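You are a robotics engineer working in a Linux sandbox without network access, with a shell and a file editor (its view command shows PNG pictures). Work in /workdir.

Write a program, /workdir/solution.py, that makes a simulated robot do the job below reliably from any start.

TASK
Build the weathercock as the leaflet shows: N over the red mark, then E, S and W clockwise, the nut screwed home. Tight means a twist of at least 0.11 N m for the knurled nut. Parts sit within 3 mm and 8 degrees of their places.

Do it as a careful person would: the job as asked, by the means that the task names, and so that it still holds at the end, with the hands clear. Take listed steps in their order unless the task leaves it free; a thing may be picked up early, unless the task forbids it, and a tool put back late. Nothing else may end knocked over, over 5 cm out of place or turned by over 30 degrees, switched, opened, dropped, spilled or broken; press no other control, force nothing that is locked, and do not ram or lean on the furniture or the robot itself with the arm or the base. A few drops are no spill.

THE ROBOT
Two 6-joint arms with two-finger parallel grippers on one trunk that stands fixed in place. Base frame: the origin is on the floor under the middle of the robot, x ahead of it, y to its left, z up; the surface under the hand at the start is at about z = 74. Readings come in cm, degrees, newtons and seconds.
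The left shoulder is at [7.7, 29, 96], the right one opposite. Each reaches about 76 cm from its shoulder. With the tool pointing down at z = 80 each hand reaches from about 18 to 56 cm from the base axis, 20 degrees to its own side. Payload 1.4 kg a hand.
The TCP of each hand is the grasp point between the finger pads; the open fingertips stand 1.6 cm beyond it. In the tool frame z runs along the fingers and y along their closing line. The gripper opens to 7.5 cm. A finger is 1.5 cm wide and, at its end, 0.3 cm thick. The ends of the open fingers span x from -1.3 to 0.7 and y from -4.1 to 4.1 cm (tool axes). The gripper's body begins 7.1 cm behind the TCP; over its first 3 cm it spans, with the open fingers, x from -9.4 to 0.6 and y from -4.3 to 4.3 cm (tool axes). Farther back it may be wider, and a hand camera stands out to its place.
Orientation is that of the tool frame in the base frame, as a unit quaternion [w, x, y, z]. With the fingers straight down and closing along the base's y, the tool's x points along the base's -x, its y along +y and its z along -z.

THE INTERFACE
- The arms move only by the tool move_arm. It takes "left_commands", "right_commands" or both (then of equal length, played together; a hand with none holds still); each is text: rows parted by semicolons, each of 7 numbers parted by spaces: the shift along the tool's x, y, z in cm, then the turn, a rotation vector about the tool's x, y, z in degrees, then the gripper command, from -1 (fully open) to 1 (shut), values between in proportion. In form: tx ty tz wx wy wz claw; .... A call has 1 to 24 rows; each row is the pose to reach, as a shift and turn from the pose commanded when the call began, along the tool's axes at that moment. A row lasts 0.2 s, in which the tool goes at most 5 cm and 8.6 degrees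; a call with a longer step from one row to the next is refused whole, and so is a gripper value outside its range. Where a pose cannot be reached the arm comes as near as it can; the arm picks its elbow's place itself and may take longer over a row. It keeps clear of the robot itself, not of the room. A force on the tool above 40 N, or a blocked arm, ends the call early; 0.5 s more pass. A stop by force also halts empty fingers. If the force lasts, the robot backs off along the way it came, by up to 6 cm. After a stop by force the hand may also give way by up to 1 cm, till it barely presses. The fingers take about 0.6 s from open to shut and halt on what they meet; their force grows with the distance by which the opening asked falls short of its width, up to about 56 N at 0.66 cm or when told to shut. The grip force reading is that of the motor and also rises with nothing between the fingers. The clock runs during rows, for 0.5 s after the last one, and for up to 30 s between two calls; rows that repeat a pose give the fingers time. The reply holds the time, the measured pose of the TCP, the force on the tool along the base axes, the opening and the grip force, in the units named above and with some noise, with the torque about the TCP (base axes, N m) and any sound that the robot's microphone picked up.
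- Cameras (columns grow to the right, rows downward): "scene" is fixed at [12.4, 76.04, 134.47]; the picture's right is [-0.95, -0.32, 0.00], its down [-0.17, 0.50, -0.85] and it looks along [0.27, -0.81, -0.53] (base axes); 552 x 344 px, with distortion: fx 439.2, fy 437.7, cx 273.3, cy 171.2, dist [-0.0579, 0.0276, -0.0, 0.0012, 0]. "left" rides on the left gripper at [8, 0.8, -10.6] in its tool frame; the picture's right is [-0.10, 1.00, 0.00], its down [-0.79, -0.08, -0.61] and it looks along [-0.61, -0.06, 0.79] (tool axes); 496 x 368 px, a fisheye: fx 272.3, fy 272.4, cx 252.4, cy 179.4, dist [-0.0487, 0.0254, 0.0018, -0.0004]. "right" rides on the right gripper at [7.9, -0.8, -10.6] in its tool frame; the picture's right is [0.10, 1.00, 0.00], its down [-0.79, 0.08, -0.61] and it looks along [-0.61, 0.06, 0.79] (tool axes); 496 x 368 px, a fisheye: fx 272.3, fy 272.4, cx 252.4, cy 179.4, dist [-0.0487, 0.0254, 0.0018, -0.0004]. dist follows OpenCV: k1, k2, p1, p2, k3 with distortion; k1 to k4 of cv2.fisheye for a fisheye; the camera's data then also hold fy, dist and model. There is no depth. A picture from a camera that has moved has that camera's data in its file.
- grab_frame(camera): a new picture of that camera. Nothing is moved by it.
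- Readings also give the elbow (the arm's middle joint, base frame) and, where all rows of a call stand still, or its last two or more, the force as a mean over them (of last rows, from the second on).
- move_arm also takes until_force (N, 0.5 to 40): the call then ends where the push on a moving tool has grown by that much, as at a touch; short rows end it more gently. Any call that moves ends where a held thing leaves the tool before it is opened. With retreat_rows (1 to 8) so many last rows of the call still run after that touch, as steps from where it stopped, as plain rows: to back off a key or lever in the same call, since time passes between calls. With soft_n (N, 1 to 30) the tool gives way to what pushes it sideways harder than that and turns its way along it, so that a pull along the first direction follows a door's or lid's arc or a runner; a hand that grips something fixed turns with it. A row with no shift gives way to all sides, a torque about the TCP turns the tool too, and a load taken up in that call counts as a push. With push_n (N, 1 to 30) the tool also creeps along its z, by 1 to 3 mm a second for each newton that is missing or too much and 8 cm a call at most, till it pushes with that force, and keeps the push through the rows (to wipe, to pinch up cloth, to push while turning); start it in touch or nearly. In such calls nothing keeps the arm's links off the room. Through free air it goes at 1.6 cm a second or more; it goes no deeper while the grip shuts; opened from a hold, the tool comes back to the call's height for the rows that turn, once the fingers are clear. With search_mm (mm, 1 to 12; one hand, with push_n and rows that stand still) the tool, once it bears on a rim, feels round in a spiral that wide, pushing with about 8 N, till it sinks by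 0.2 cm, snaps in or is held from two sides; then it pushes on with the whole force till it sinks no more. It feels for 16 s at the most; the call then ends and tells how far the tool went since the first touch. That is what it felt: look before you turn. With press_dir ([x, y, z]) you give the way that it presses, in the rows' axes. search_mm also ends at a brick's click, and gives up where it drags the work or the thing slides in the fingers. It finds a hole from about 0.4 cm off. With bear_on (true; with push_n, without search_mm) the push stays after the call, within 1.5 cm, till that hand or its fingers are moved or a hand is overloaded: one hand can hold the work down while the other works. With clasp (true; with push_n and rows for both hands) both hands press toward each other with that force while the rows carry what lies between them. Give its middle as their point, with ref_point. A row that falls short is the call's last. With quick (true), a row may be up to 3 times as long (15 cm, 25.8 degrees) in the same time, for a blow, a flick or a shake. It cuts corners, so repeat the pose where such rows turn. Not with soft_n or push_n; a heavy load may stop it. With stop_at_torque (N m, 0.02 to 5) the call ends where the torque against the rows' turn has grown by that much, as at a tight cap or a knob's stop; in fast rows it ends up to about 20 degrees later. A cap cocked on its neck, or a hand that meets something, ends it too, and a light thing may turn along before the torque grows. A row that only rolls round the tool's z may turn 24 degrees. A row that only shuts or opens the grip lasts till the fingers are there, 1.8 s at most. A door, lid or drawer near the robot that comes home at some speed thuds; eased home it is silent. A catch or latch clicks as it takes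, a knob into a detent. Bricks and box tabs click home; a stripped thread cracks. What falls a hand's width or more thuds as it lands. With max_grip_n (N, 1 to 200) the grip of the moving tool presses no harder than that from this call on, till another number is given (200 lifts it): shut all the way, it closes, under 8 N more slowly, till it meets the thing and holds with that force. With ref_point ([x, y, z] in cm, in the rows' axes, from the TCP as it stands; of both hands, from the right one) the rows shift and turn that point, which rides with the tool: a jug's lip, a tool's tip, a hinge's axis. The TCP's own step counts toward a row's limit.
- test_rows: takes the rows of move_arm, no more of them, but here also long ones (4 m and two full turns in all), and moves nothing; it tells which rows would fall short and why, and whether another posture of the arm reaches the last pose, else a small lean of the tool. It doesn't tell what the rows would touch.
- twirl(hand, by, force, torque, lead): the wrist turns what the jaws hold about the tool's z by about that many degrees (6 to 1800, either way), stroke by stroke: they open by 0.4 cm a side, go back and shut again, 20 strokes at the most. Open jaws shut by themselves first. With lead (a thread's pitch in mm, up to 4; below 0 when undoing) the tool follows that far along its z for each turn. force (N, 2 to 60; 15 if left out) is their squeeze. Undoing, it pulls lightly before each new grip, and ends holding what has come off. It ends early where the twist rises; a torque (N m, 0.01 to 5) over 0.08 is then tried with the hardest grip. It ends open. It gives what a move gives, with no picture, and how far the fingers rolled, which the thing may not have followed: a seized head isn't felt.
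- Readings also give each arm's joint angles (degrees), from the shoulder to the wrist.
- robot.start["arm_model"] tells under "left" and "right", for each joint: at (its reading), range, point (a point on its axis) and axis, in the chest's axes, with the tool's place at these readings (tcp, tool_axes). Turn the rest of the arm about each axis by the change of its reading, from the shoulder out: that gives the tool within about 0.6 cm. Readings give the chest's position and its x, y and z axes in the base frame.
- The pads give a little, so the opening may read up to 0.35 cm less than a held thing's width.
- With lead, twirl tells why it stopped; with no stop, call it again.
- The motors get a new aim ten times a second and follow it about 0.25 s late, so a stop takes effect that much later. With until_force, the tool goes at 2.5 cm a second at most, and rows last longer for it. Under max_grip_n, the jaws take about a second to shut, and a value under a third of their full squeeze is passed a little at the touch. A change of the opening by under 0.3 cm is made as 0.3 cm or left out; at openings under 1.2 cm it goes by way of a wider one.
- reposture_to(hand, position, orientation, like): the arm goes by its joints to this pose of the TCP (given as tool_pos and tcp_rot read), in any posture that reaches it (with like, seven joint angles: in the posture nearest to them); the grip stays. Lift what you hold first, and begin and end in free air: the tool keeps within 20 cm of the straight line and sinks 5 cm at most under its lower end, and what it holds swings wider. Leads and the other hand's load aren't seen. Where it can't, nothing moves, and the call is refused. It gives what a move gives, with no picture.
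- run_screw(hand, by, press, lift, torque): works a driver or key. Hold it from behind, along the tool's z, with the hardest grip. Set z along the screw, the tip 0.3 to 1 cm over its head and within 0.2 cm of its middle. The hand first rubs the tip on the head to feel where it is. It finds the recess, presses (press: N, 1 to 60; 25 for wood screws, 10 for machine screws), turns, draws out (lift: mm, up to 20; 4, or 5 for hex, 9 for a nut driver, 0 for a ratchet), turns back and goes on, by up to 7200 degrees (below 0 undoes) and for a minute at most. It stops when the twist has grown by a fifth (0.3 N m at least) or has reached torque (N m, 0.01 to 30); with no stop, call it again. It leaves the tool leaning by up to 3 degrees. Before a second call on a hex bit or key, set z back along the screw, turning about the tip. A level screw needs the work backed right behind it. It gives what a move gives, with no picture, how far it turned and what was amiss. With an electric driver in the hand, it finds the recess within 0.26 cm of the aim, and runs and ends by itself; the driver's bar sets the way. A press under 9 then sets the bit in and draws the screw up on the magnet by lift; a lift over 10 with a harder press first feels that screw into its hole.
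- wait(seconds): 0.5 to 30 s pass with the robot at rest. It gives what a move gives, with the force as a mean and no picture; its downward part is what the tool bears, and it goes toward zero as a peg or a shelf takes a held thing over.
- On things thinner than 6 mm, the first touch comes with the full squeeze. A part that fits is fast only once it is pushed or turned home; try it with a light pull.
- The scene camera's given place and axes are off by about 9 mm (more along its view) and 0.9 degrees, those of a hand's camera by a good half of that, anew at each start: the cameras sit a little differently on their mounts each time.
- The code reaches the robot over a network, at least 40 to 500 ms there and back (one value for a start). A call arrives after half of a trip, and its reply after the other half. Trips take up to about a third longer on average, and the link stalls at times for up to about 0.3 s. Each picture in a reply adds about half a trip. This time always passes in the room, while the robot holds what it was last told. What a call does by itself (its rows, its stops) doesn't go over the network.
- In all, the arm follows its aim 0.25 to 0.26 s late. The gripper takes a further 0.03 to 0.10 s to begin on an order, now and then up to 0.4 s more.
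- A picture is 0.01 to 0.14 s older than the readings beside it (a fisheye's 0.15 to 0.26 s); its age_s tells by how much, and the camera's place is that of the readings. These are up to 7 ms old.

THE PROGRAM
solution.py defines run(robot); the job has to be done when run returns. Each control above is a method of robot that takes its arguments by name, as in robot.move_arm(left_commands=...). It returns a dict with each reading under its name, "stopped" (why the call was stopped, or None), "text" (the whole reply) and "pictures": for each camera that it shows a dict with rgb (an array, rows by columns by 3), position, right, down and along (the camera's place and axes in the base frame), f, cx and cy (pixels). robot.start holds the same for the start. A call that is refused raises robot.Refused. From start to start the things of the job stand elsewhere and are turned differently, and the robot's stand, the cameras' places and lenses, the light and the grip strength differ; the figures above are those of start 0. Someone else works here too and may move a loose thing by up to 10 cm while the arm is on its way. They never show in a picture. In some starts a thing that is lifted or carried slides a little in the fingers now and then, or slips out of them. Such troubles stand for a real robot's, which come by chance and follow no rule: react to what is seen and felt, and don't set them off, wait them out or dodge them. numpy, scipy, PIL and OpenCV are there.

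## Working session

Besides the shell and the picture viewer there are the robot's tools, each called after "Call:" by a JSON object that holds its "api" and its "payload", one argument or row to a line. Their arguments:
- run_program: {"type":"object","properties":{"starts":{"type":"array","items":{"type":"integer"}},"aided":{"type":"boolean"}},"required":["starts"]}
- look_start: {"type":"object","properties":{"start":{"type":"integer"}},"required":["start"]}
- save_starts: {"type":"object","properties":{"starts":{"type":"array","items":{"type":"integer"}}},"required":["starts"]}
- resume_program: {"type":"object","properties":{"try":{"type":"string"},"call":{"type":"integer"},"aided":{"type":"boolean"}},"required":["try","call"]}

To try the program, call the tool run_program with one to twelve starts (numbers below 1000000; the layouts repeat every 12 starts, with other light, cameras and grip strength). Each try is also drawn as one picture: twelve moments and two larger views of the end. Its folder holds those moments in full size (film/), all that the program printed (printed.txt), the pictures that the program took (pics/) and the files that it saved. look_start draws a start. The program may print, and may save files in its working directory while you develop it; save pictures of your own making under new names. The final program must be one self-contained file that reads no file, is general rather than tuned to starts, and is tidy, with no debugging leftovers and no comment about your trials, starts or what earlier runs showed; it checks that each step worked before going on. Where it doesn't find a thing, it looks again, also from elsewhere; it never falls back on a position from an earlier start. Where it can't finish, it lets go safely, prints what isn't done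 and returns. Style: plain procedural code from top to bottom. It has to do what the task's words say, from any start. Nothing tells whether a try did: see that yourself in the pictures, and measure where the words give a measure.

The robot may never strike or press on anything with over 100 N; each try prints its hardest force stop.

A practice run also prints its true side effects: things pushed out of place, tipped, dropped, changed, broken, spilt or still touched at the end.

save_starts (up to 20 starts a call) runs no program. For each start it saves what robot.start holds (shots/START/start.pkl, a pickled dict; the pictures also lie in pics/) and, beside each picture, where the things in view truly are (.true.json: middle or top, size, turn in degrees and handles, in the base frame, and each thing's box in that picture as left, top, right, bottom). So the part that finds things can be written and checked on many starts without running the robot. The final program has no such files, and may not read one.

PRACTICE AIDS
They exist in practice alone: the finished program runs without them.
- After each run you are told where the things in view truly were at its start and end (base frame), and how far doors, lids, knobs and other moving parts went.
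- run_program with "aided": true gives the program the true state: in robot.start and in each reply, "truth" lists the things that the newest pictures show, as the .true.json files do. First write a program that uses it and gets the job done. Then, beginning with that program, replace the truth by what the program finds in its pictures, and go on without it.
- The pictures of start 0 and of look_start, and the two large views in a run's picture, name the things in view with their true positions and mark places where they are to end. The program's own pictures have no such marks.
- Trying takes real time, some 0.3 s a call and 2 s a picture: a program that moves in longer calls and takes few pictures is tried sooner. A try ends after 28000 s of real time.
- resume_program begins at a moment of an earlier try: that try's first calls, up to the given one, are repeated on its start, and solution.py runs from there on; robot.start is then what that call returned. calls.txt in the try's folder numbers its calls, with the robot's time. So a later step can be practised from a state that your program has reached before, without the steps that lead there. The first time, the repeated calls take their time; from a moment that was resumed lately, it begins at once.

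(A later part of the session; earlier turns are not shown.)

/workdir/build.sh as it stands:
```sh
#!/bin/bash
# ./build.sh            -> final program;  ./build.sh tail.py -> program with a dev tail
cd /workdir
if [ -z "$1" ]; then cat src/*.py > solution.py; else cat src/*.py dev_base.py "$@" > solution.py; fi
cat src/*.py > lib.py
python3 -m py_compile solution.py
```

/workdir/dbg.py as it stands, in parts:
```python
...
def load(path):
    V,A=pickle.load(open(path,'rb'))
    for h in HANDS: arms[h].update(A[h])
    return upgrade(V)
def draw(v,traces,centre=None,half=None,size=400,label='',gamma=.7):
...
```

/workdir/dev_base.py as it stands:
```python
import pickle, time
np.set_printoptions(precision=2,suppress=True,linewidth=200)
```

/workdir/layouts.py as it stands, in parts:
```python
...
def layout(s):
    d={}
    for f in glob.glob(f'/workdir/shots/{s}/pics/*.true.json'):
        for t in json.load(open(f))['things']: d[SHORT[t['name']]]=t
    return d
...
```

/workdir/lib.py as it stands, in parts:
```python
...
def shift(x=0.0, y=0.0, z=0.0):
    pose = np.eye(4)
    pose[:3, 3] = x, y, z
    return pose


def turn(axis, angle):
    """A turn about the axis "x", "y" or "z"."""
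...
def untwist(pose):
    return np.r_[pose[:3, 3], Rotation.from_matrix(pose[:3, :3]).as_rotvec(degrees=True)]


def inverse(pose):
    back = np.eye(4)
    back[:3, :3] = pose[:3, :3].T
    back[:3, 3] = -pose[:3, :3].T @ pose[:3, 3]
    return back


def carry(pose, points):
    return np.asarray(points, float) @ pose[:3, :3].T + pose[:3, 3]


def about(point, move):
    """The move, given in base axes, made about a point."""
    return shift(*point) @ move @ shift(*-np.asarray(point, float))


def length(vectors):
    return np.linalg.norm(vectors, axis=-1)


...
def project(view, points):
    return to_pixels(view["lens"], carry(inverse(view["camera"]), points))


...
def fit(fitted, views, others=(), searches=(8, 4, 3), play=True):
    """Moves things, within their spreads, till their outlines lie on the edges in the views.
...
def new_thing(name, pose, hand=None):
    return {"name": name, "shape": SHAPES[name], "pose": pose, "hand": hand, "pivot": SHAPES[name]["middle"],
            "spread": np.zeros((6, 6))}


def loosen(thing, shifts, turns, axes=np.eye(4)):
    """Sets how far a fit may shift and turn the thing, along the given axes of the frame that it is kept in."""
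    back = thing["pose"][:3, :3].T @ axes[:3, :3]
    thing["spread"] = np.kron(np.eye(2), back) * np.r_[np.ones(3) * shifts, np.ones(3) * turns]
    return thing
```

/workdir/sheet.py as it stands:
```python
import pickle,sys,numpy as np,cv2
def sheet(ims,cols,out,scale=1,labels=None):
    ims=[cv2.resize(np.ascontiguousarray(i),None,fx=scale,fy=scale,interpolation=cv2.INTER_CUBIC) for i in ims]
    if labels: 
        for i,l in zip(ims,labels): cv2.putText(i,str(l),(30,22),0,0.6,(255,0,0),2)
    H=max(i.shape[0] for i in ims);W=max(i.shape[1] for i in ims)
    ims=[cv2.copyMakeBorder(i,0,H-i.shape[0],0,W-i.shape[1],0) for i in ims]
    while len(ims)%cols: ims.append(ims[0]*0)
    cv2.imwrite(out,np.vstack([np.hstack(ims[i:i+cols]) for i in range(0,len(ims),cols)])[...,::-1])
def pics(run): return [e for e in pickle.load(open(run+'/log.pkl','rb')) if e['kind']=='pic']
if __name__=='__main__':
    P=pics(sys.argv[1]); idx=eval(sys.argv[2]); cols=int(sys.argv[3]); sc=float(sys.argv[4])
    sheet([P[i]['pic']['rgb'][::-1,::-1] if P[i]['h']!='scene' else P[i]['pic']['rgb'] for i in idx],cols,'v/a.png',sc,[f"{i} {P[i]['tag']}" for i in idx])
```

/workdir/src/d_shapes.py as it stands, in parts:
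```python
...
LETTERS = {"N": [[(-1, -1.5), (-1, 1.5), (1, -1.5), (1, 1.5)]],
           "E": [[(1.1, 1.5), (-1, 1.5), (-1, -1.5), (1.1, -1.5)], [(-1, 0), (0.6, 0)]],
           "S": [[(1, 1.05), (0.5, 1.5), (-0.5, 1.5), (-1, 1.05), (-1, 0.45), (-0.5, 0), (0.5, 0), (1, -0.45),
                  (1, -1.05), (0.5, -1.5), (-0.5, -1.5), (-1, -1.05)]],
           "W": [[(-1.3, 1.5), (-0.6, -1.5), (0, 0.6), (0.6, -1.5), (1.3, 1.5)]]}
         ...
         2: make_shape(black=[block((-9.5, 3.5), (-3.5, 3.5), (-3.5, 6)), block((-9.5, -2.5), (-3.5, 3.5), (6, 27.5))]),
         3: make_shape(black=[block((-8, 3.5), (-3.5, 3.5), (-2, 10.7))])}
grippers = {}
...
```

View /workdir/v/a.png

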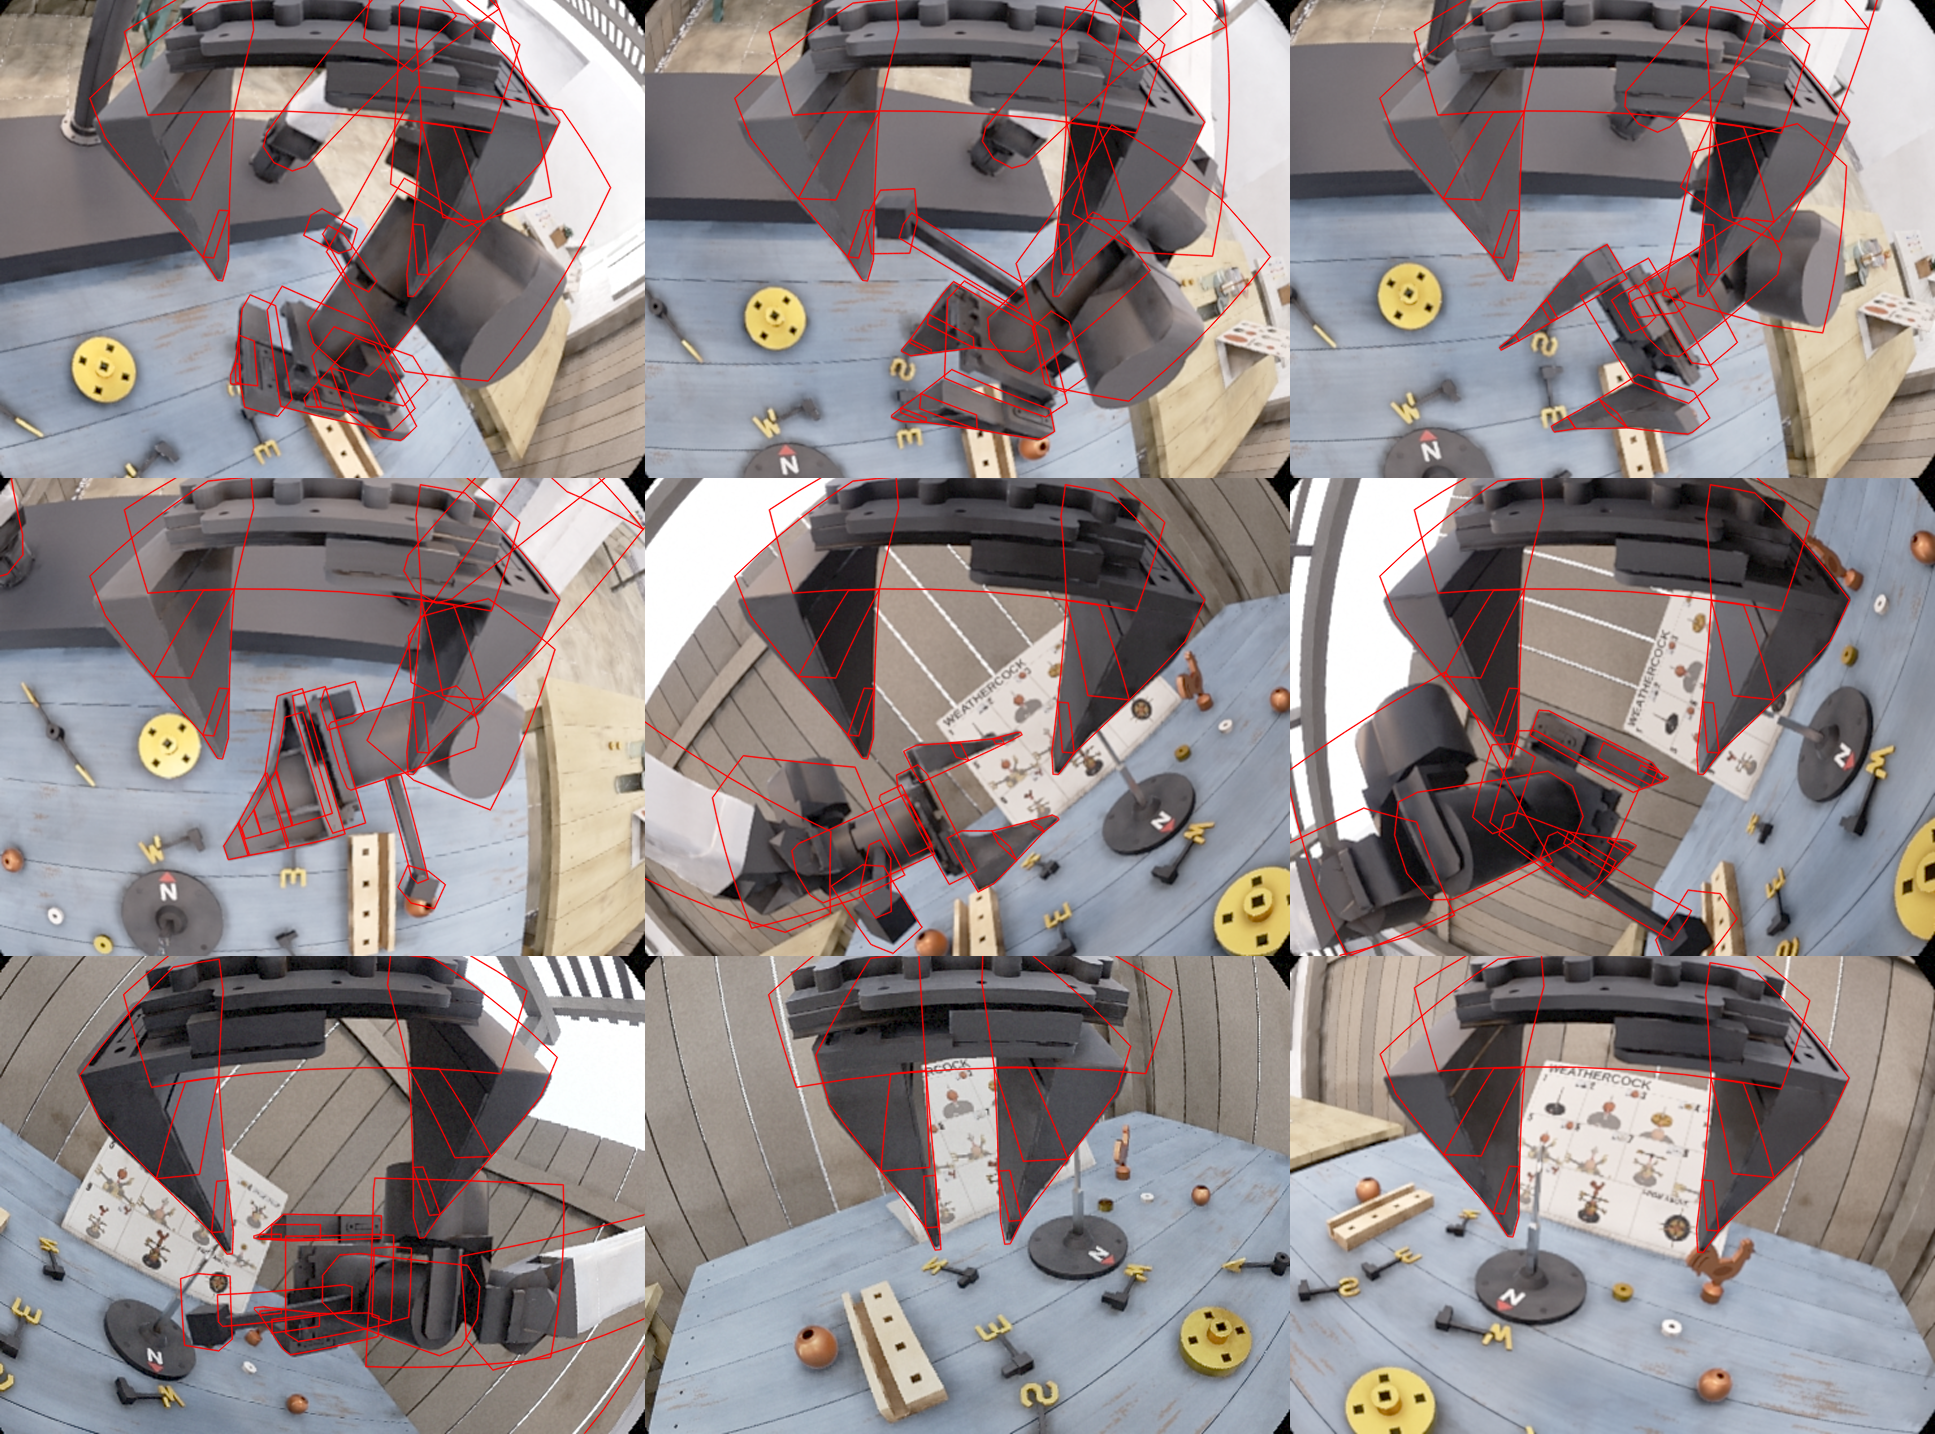

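```bash
cd /workdir && sed -i 's/block((-8, 3.5), (-3.5, 3.5), (-2, 10.7))/block((-9, 3.5), (-3.5, 3.5), (-2, 10.9))/' src/d_shapes.py && ./build.sh && cat >> dbg.py <<'E'
from layouts import layout
GAUGE=shift(-1.0,-.72,0)@about((54,-4,74),turn('z',-.9))
LONG={'large':'large ball','small':'small ball','cock':'cockerel'}
def truth_things(s,gauge=GAUGE):
    out={}
    for n,t in layout(s).items():
        n=LONG.get(n,n); T=gauge@shift(t['centre'][0],t['centre'][1],74)@turn('z',t['yaw'])
        if n in LETTERS: T=T@shift(-3.7,.5,.8)@turn('y',4.3)@turn('x',90)
        if n=='foot': T=T@turn('z',90)
        if n=='cockerel': T=T@shift(1,0,0)
        out[n]=new_thing(n,T)
    return out
def near_views(V,p,n):
    def cost(v):
        px=project(v,np.array(p)); e=v['camera'][:3,3]-p
        ok=(40<px[0]<455) and 30<px[1]<(135 if abs(px[0]-250)<190 and abs(px[0]-240)>45 else 260) and carry(inverse(v['camera']),p)[2]>0
        return length(e)+1000*(not ok)
    return sorted(V,key=cost)[:n]
E
cat > t_fit.py <<'E'
from dbg import *
import time
V=load('all0.pkl'); V=V[:26]+V[38:]; Th=truth_things(0)
Th['rack']=new_thing('rack',GAUGE@shift(53.5,25.6,74))
for t in Th.values(): loosen(t,(.5,.5,.1),(.2,2 if t['name'] in LETTERS else .2,5))
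out=[]
for n,t in Th.items():
    c=carry(t['pose'],t['pivot']); vs=near_views(V,c,8); t0=time.time(); p0=t['pose']
    tr=fit([t],vs,Th.values())
    print(n,round(t['support'],2),t['showed'],untwist(inverse(p0)@t['pose']),round(time.time()-t0,2))
    out+=[draw(v,tr,c,t['shape']['radius']*(.75 if n not in('arrow','foot','rack') else .9),320,n) for v in vs[:3]]
sheet(out,6,'v/a.png')
pickle.dump({n:t['pose'] for n,t in Th.items()},open('poses0.pkl','wb'))
E
python3 t_fit.py
```

```text
large ball 0.5 990 [ 0.42  0.17  0.28 -0.09  0.05  0.66] 0.11
hub 0.81 1642 [-0.23 -0.53  0.11 -0.12  0.05 -0.67] 0.13
N 0.78 1152 [-0.25  0.03  0.01  0.26  0.09  0.14] 0.11
E 0.63 1979 [-0.18  0.07  0.2   0.04 -0.45 -0.09] 0.15
S 0.59 1547 [-0.12  0.06  0.38  0.35 -0.24  0.4 ] 0.15
W 0.74 1065 [-0.04  0.06  0.4  -0.39 -0.79 -0.08] 0.11
small ball 0.92 656 [-0.45  0.46  0.2  -0.11 -0.02 -0.08] 0.09
ring 0.83 370 [ 0.61 -0.11 -0.01  0.01  0.01 -1.39] 0.08
arrow 0.82 1216 [-0.58  0.24  0.01 -0.07  0.02 -0.35] 0.12
cockerel 0.59 1173 [-0.3  -0.43 -0.03 -0.38  0.12 -1.17] 0.12
nut 0.94 476 [-0.11 -0.53 -0.05 -0.   -0.    0.83] 0.08
foot 0.83 1741 [-0.42 -0.25  0.03 -0.04  0.07 -1.69] 0.15
rack 0.72 965 [-0.94  0.06 -0.14  0.37  0.21 -0.42] 0.13
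```

View /workdir/v/a.png

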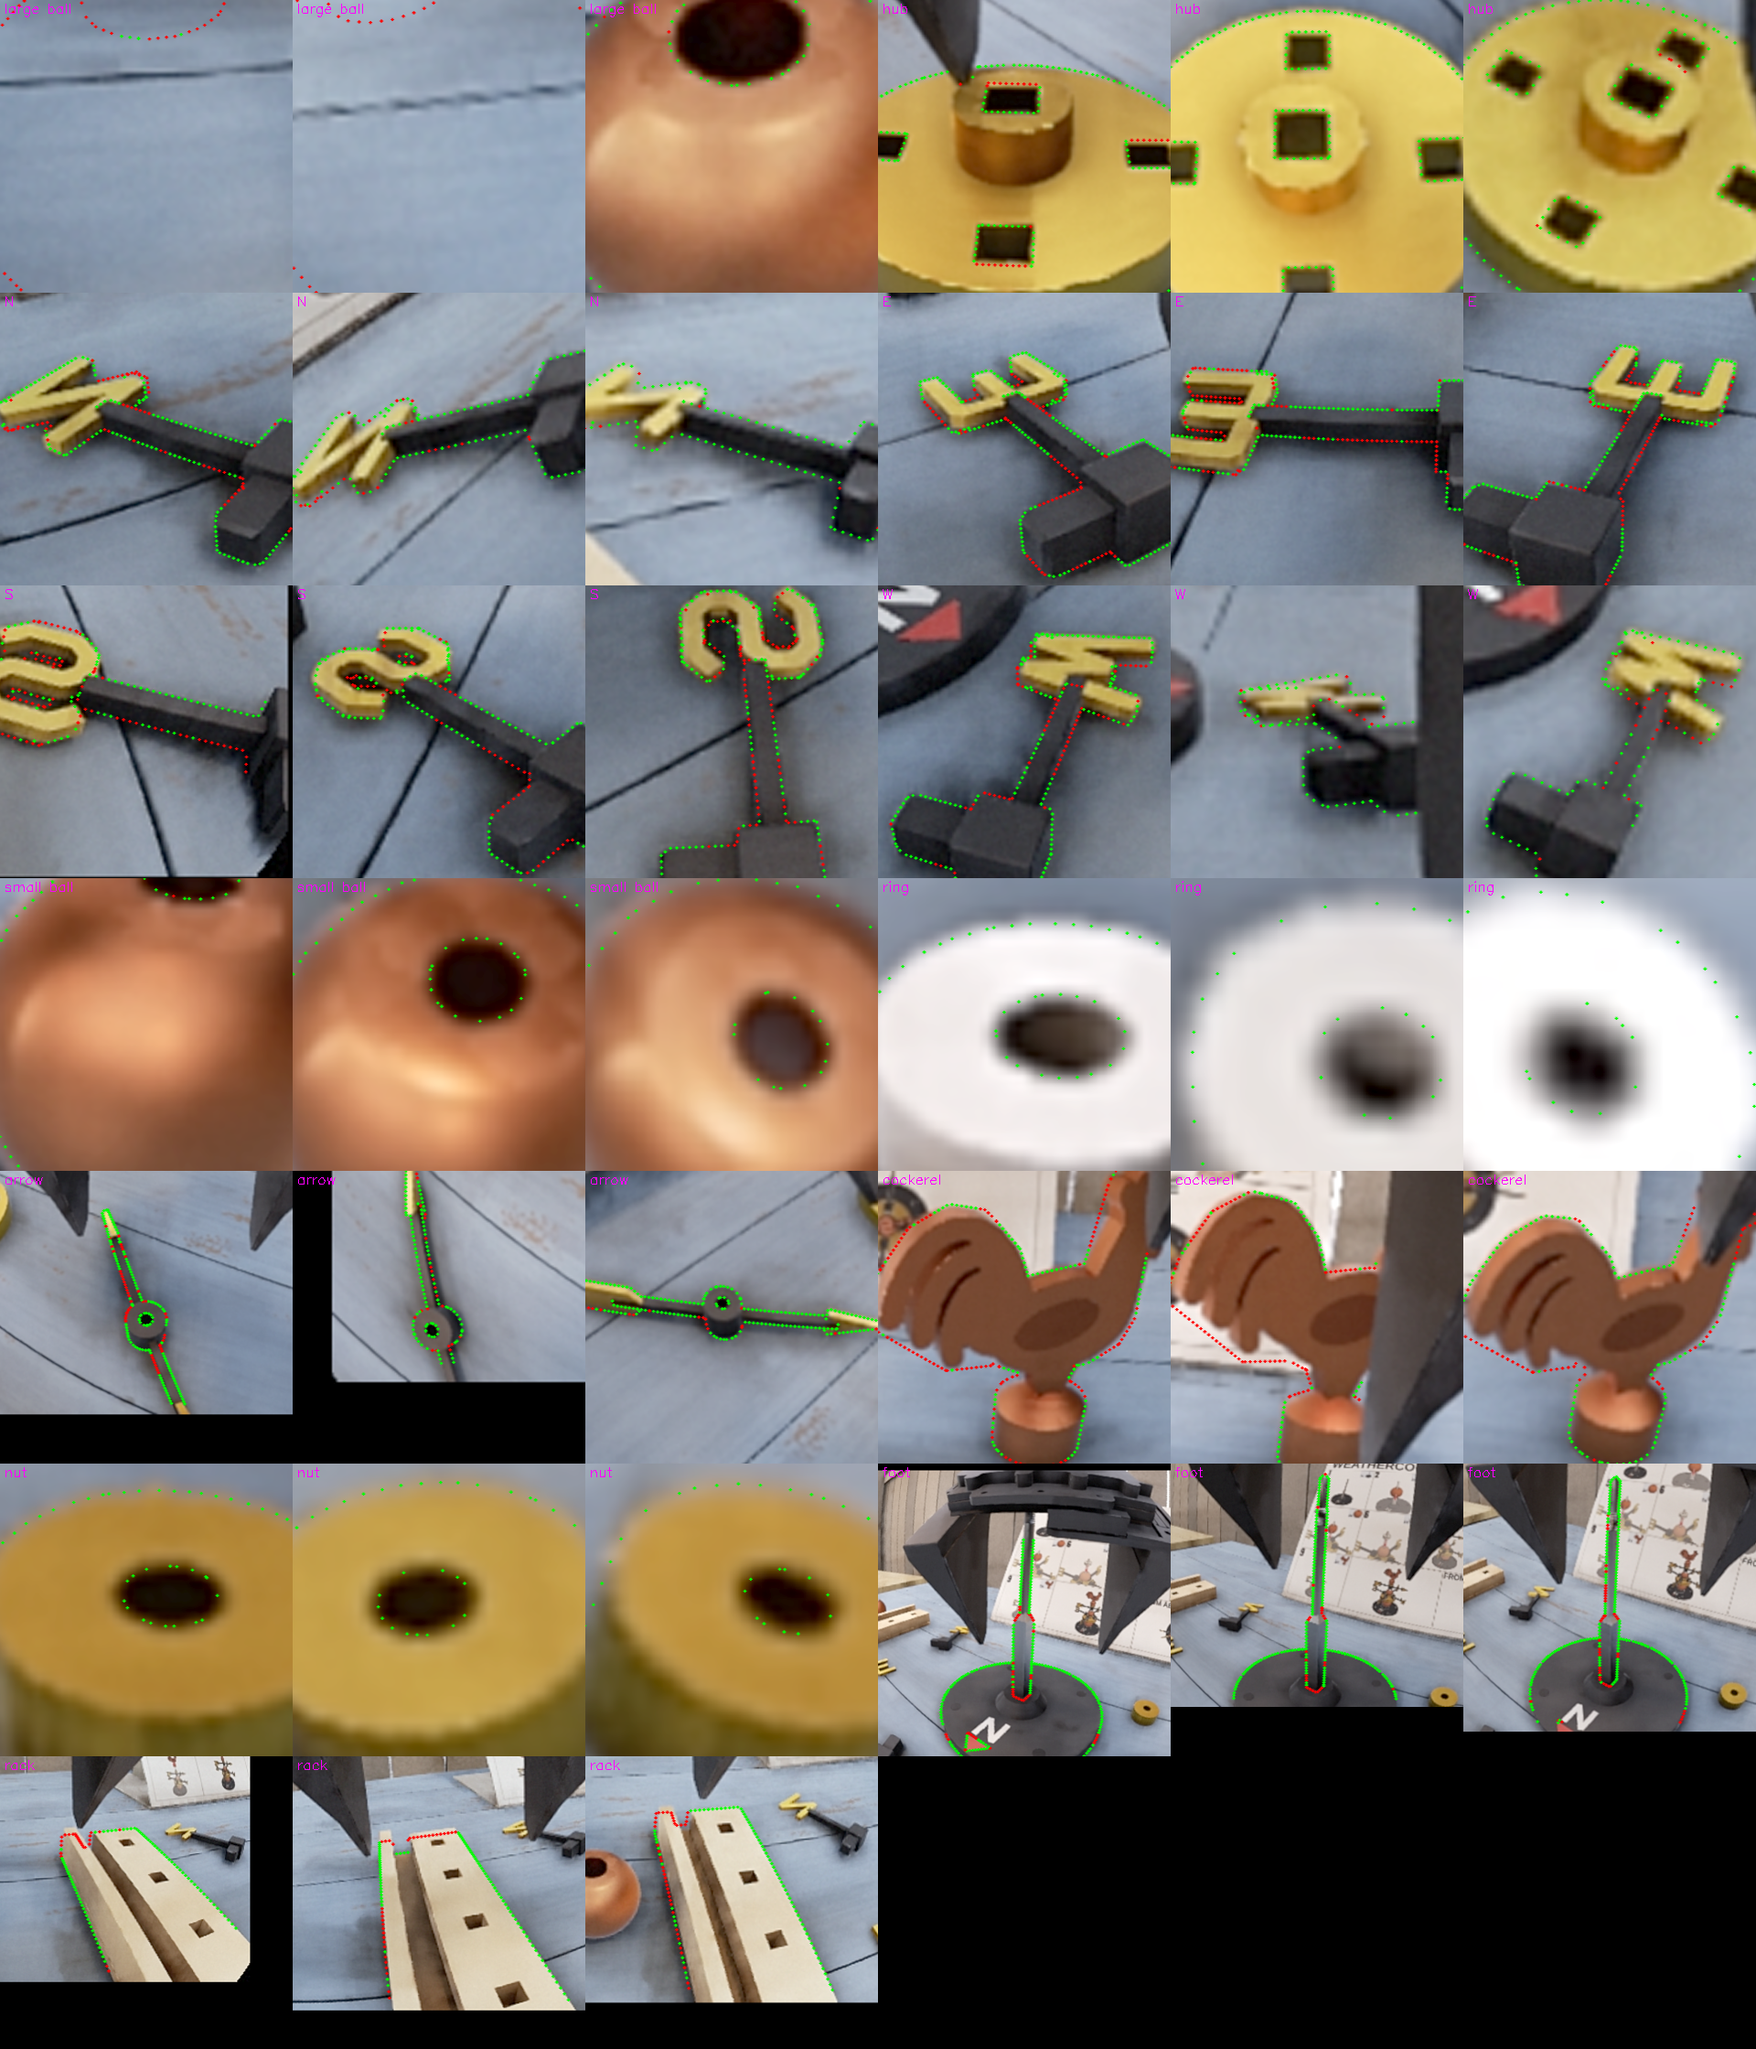

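```bash
cd /workdir && ls && cat build.sh && wc -l src/*.py *.py
```

```text
__pycache__
a.txt
all0.pkl
b.txt
build.sh
dbg.py
design.py
dev_base.py
dev_cal.py
e2.py
e3.py
e4.py
e5.py
e6.py
explore_lib.py
fit3.pkl
fitk.py
fitk2.py
fitk3.py
kin.py
layouts.py
lib.py
mk.sh
mont.py
pics
plot.py
poses0.pkl
rect.py
runs
sfm.py
sfm2.py
sheet.py
shots
solution.py
src
start0
t_cal.py
t_cal2.py
t_cal3.py
t_fit.py
t_sheet.py
v
#!/bin/bash
# ./build.sh            -> final program;  ./build.sh tail.py -> program with a dev tail
cd /workdir
if [ -z "$1" ]; then cat src/*.py > solution.py; else cat src/*.py dev_base.py "$@" > solution.py; fi
cat src/*.py > lib.py
python3 -m py_compile solution.py
   197 src/a_geometry.py
   103 src/b_motion.py
    51 src/c_camera.py
   153 src/d_shapes.py
   173 src/e_calibration.py
   190 src/f_fitting.py
    50 dbg.py
    53 design.py
     2 dev_base.py
    38 dev_cal.py
    18 e2.py
    33 e3.py
    17 e4.py
    23 e5.py
    32 e6.py
    47 explore_lib.py
    23 fitk.py
    33 fitk2.py
    39 fitk3.py
    52 kin.py
    25 layouts.py
   867 lib.py
    13 mont.py
     6 plot.py
    39 rect.py
    35 sfm.py
    65 sfm2.py
    13 sheet.py
   867 solution.py
    37 t_cal.py
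    19 t_cal2.py
    17 t_cal3.py
    13 t_fit.py
     6 t_sheet.py
  3349 total
```

```bash
cd /workdir && cat src/a_geometry.py src/b_motion.py src/c_camera.py
```

```text
"""Builds the weathercock with two arms that calibrate themselves from their hand cameras.

Lengths are in cm and angles in degrees. A pose is a 4 x 4 matrix in the base frame.
"""
import itertools
import math

import cv2
import numpy as np
import scipy.sparse as sparse
from scipy.spatial import ConvexHull
from scipy.spatial.transform import Rotation

TABLE = 74.0
HANDS = ("left", "right")
SIDE = {"left": 1, "right": -1}
OTHER = {"left": "right", "right": "left"}


class Failed(Exception):
    """A step did not work; the text says which and why."""


# ---------------------------------------------------------------- poses

def shift(x=0.0, y=0.0, z=0.0):
    pose = np.eye(4)
    pose[:3, 3] = x, y, z
    return pose


def turn(axis, angle):
    """A turn about the axis "x", "y" or "z"."""
    i, j = {"x": (1, 2), "y": (2, 0), "z": (0, 1)}[axis]
    c, s = math.cos(math.radians(angle)), math.sin(math.radians(angle))
    pose = np.eye(4)
    pose[i, i], pose[i, j], pose[j, i], pose[j, j] = c, -s, s, c
    return pose


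def twist(step):
    """The pose of a shift (three numbers) and a rotation vector (three more)."""
    pose = shift(*step[:3])
    pose[:3, :3] = cv2.Rodrigues(np.radians(np.array(step[3:], float)))[0]
    return pose


def untwist(pose):
    return np.r_[pose[:3, 3], Rotation.from_matrix(pose[:3, :3]).as_rotvec(degrees=True)]


def inverse(pose):
    back = np.eye(4)
    back[:3, :3] = pose[:3, :3].T
    back[:3, 3] = -pose[:3, :3].T @ pose[:3, 3]
    return back


def carry(pose, points):
    return np.asarray(points, float) @ pose[:3, :3].T + pose[:3, 3]


def about(point, move):
    """The move, given in base axes, made about a point."""
    return shift(*point) @ move @ shift(*-np.asarray(point, float))


def length(vectors):
    return np.linalg.norm(vectors, axis=-1)


def unit(vectors):
    return vectors / (length(vectors)[..., None] + 1e-12)


def wrap(angle, period=360.0):
    return (angle + period / 2) % period - period / 2


def heading(vector):
    return math.degrees(math.atan2(vector[1], vector[0]))


def angle_between(a, b):
    return math.degrees(math.acos(np.clip(unit(np.asarray(a, float)) @ unit(np.asarray(b, float)), -1, 1)))


def gap_between(a, b):
    """How far two poses are apart: distance and angle."""
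    step = untwist(inverse(a) @ b)
    return length(step[:3]), length(step[3:])


def tool_pose(point, azimuth, tilt, roll=0.0):
    """The tool at a point, its fingers leaning by tilt from straight down toward the azimuth."""
    return shift(*point) @ turn("z", azimuth) @ turn("y", 180 - tilt) @ turn("z", roll)


# ---------------------------------------------------------------- the arms' kinematics

LOW = np.array([-148.0, -88, 2, -88, 2, -118])
HIGH = np.array([173.0, 118, 175, 88, 178, 118])
UPPER_ARM, FOREARM = 26.4, math.hypot(6, 24.5)
STRAIGHT = math.degrees(math.atan2(6, 24.5))
WRIST_TO_TOOL = shift(4.4, 0, 16.63)
LINK_MASS = np.array([1.4, 1.0, 0.45, 0.4, 0.7])
FLEX = np.array([0, 0.03, 0.07, 0.35, 0.75, 0])
SLACK = np.array([0, 0, 0, 0.12, 0, 0])
arms = {hand: {"stand": np.eye(4), "offset": np.zeros(6), "flex": FLEX.copy(), "slack": SLACK.copy(),
               "load": 0.0, "held": None} for hand in HANDS}


def chain(hand, q):
    """The frames of the six joints and of the tool."""
    s = SIDE[hand]
    frames = [shift(6, 30 * s, 96) @ turn("z", -s * q[0])]
    frames.append(frames[-1] @ shift(2, 0, 0) @ turn("y", q[1]))
    frames.append(frames[-1] @ shift(0, 0, UPPER_ARM) @ turn("y", q[2]))
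    frames.append(frames[-1] @ shift(-6, 0, 24.5) @ turn("y", q[3]))
    frames.append(frames[-1] @ shift(0, 0, 7.4) @ turn("x", -s * (q[4] - 90)))
    frames.append(frames[-1] @ turn("z", -s * q[5]))
    frames.append(frames[-1] @ WRIST_TO_TOOL)
    return np.array(frames)


def joint_axes(hand, frames):
    s = SIDE[hand]
    return frames[np.arange(6), :3, [2, 1, 1, 1, 0, 2]] * np.array([-s, 1, 1, 1, -s, -s])[:, None]


def jacobian(hand, frames, point):
    """Shift of a point on the hand (rows 0 to 2) and its turn (rows 3 to 5) for a degree of each joint."""
    axes = joint_axes(hand, frames)
    return np.vstack([np.radians(np.cross(axes, point - frames[:6, :3, 3])).T, axes.T])


def joints_of(hand, pose):
    """The joint angles that give a tool pose, or None beyond the reach."""
    s = SIDE[hand]
    wrist = pose[:3, 3] - pose[:3, :3] @ WRIST_TO_TOOL[:3, 3] - (6, 30 * s, 96)
    swing = heading(wrist)
    m = turn("z", -swing)[:3, :3] @ pose[:3, :3]
    pitch = math.atan2(m[0, 2], m[2, 2])
    pitch += 2 * math.pi * (pitch < -0.5)
    out = math.hypot(wrist[0], wrist[1]) - 2 - 7.4 * math.sin(pitch)
    up = wrist[2] - 7.4 * math.cos(pitch)
    bend = (out ** 2 + up ** 2 - UPPER_ARM ** 2 - FOREARM ** 2) / (2 * UPPER_ARM * FOREARM)
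    if abs(bend) > 1:
        return None
    shoulder = math.degrees(math.atan2(out, up)
                            - math.atan2(FOREARM * math.sqrt(1 - bend ** 2), UPPER_ARM + FOREARM * bend))
    elbow = math.degrees(math.acos(bend)) + STRAIGHT
    yaw = 90 + s * math.degrees(math.asin(max(-1.0, min(1.0, m[1, 2]))))
    roll = -s * math.degrees(math.atan2(m[1, 0], m[1, 1]))
    return np.array([-s * swing, shoulder, elbow, math.degrees(pitch) - shoulder - elbow, yaw, roll])


def weight_torque(hand, q):
    """The torque of the arm's weight on each joint, in N m."""
    frames = chain(hand, q)
    at = frames[:, :3, 3]
    middles = np.array([(at[1] + at[2]) / 2, (at[2] + at[3]) / 2, (at[3] + at[4]) / 2, at[4],
                        carry(frames[5], [0.5, 0, 7]), at[6]])
    mass = np.triu(np.ones((6, 6)), -1) * np.r_[LINK_MASS, arms[hand]["load"]]
    lever = mass @ middles - mass.sum(1)[:, None] * at[:6]
    axes = joint_axes(hand, frames)
    return 0.0981 * (lever[:, 0] * axes[:, 1] - lever[:, 1] * axes[:, 0])


def sag(hand, q):
    """How far the links hang past the motors under their weight."""
    torque = weight_torque(hand, q)
    return arms[hand]["flex"] * torque + arms[hand]["slack"] * np.tanh(torque / 0.03)


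def true_chain(hand, q, play=0.0):
    """The frames of the links where they truly are, at the readings q."""
    return arms[hand]["stand"] @ chain(hand, q + arms[hand]["offset"] + sag(hand, q) + play)


def readings_for(hand, pose):
    """The joint readings at which the tool truly has the pose, or None beyond the reach."""
    q = joints_of(hand, inverse(arms[hand]["stand"]) @ pose)
    if q is None:
        return None
    q = q - arms[hand]["offset"]
    return q - sag(hand, q)


def joint_room(hand, q):
    """Degrees left to the nearest joint's end, to the stretched elbow or to the wrist's dead point."""
    if q is None:
        return -99.0
    stretch = min(q[2], q[2] + arms[hand]["offset"][2]) - STRAIGHT - 4
    return min((q - LOW).min(), (HIGH - q).min(), stretch / 2, 80 - abs(q[4] - 90))


# ---------------------------------------------------------------- moving

FRICTION = np.array([0.42, 0.70, 0.45, 0.33, 0.48, 0.42])
BACKLASH = 0.16
WIDEST = 7.5
link = {}


def read(reply):
    """Takes the readings out of a reply; the tool's position refines the rounded joint angles.

    The first joint has backlash: the arm's swing follows its motor only once that is taken up.
    """
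    link["reply"] = reply
    for hand, arm in arms.items():
        q = np.array(reply[hand + "_joint angles"], float)[[0, 1, 3, 4, 5, 6]]
        frames = chain(hand, q)
        moves = jacobian(hand, frames, frames[6, :3, 3])[:3]
        miss = np.array(reply[hand + "_tool_pos"]) - frames[6, :3, 3]
        q += moves.T @ np.linalg.solve(moves @ moves.T + 0.01 * np.eye(3), miss)
        q[0] = np.clip(arm.get("swing", q[0]), q[0] - BACKLASH, q[0] + BACKLASH)
        arm["q"], arm["swing"] = q, q[0]
        arm["gap"] = reply[hand + "_finger_gap"]


def connect(robot):
    link["robot"] = robot
    read(robot.start)
    for arm in arms.values():
        arm.update(aim=arm["q"].copy(), way=np.zeros(6), bias=np.zeros(6), opening=WIDEST, adrift=False)


def tool(hand):
    """Where the tool truly is."""
    return true_chain(hand, arms[hand]["q"])[6]


def send(hand, aims, **options):
    """Plays a list of joint aims as rows; false if the robot ended the move early."""
    arm = arms[hand]
    poses = [chain(hand, arm["aim"])[6]]
    steps = []
    for before, after in zip([arm["aim"]] + aims, aims):
        distance, angle = gap_between(poses[-1], chain(hand, after)[6])
        count = max(1, math.ceil(max(distance / 4.2, angle / 7.5)))
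        for k in range(1, count + 1):
            steps.append(before + (after - before) * k / count)
            poses.append(chain(hand, steps[-1])[6])
    claw = 1 - 2 * arm["opening"] / WIDEST
    for first in range(0, len(steps), 24):
        rows = [np.r_[untwist(inverse(poses[first]) @ pose), claw] for pose in poses[first + 1:first + 25]]
        text = "; ".join(" ".join("%.4f" % value for value in row) for row in rows)
        reply = link["robot"].move_arm(**{hand + "_commands": text}, **options)
        read(reply)
        arm["aim"] = steps[first + len(rows) - 1]
        if reply["stopped"] or any("out of reach" in key for key in reply):
            arm.update(aim=arm["q"].copy(), way=np.zeros(6), adrift=True)
            return False
    return True


def follow(hand, path, **options):
    """Runs through joint readings, each joint's aim leading by its friction in the way that it goes."""
    arm = arms[hand]
    here, way, aims = arm["q"].copy(), arm["way"].copy(), []
    for q in path:
        moving = abs(q - here) > 0.025
        way = np.where(moving, np.sign(q - here), way)
        if not aims and (way != arm["way"]).any():
            aims.append(here + arm["bias"] + 0.8 * FRICTION * way)
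        if moving[0] and way[0] * (here[0] - arm["swing"]) < 0:
            arm["swing"] = here[0]
        here = np.where(moving, q, here)
        aims.append(q + arm["bias"] + FRICTION * way)
    aims = [np.clip(aim, LOW + 0.3, HIGH - 0.3) for aim in aims]
    for aim in aims:
        aim[2] = max(aim[2], STRAIGHT + 3)
    arm["way"] = way
    return send(hand, aims + aims[-1:], **options)


def learn_bias(hand):
    """In free air, what the joints lag beyond their friction is a bias of the motors."""
    arm = arms[hand]
    arm["bias"] = np.clip(arm["aim"] - arm["q"] - FRICTION * arm["way"], -4, 4)


def settle(hand, q, within=0.06, tries=6):
    """Creeps up on the joint readings q in free air."""
    arm = arms[hand]
    for _ in range(tries):
        distance, angle = gap_between(chain(hand, q)[6], chain(hand, arm["q"])[6])
        if distance < within and angle < 5 * within:
            break
        miss = q - arm["q"]
        way = np.where(abs(miss) > (0.03, 0.03, 0.05, 0.08, 0.08, 0.15), np.sign(miss), arm["way"])
        aim = arm["aim"] + miss * (way == np.sign(miss)) + 0.7 * FRICTION * (way - arm["way"])
        arm["way"] = way
        if not send(hand, [np.clip(aim, LOW + 0.3, HIGH - 0.3)] * 2):
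            break
    learn_bias(hand)


# ---------------------------------------------------------------- the hand cameras

def learn_cameras(start):
    """Takes each hand camera's lens and its stated place on the gripper from the first pictures."""
    for hand, arm in arms.items():
        picture = start["pictures"][hand]
        camera, given = shift(*picture["position"]), shift(*start[hand + "_tool_pos"])
        camera[:3, :3] = Rotation.from_matrix(np.c_[picture["right"], picture["down"], picture["along"]]).as_matrix()
        given[:3, :3] = Rotation.from_quat(np.roll(start[hand + "_tcp_rot"], -1)).as_matrix()
        arm["mount"] = inverse(given) @ camera
        arm["lens"] = {"focus": np.array([picture["f"], picture["fy"]]), "size": picture["rgb"].shape[1::-1],
                       "middle": np.array([picture["cx"], picture["cy"]]), "bend": np.array(picture["dist"])}


def bent(lens, angle):
    k, square = lens["bend"].tolist(), angle * angle
    return 1 + square * (k[0] + square * (k[1] + square * (k[2] + square * k[3])))


def to_pixels(lens, points):
    """Where points, given in the camera's frame, show in its picture."""
    out = np.hypot(points[..., 0], points[..., 1]) + 1e-9
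    angle = np.arctan2(out, points[..., 2])
    return lens["middle"] + lens["focus"] * points[..., :2] * (angle * bent(lens, angle) / out)[..., None]


def to_rays(lens, pixels):
    flat = (np.asarray(pixels, float) - lens["middle"]) / lens["focus"]
    out = length(flat) + 1e-9
    angle = out
    for _ in range(6):
        angle = out / bent(lens, angle)
    return np.concatenate([flat * (np.sin(angle) / out)[..., None], np.cos(angle)[..., None]], -1)


def project(view, points):
    return to_pixels(view["lens"], carry(inverse(view["camera"]), points))


def cast(view, pixels, height=TABLE):
    """Where the rays through pixels meet a level plane."""
    rays = to_rays(view["lens"], pixels) @ view["camera"][:3, :3].T
    eye = view["camera"][:3, 3]
    return eye + rays * ((height - eye[2]) / np.minimum(rays[..., 2], -1e-3))[..., None]


def sample(image, pixels):
    """The image's values at an array of pixels, which has two leading axes."""
    return cv2.remap(image, np.ascontiguousarray(pixels, np.float32), None, cv2.INTER_LINEAR)
```

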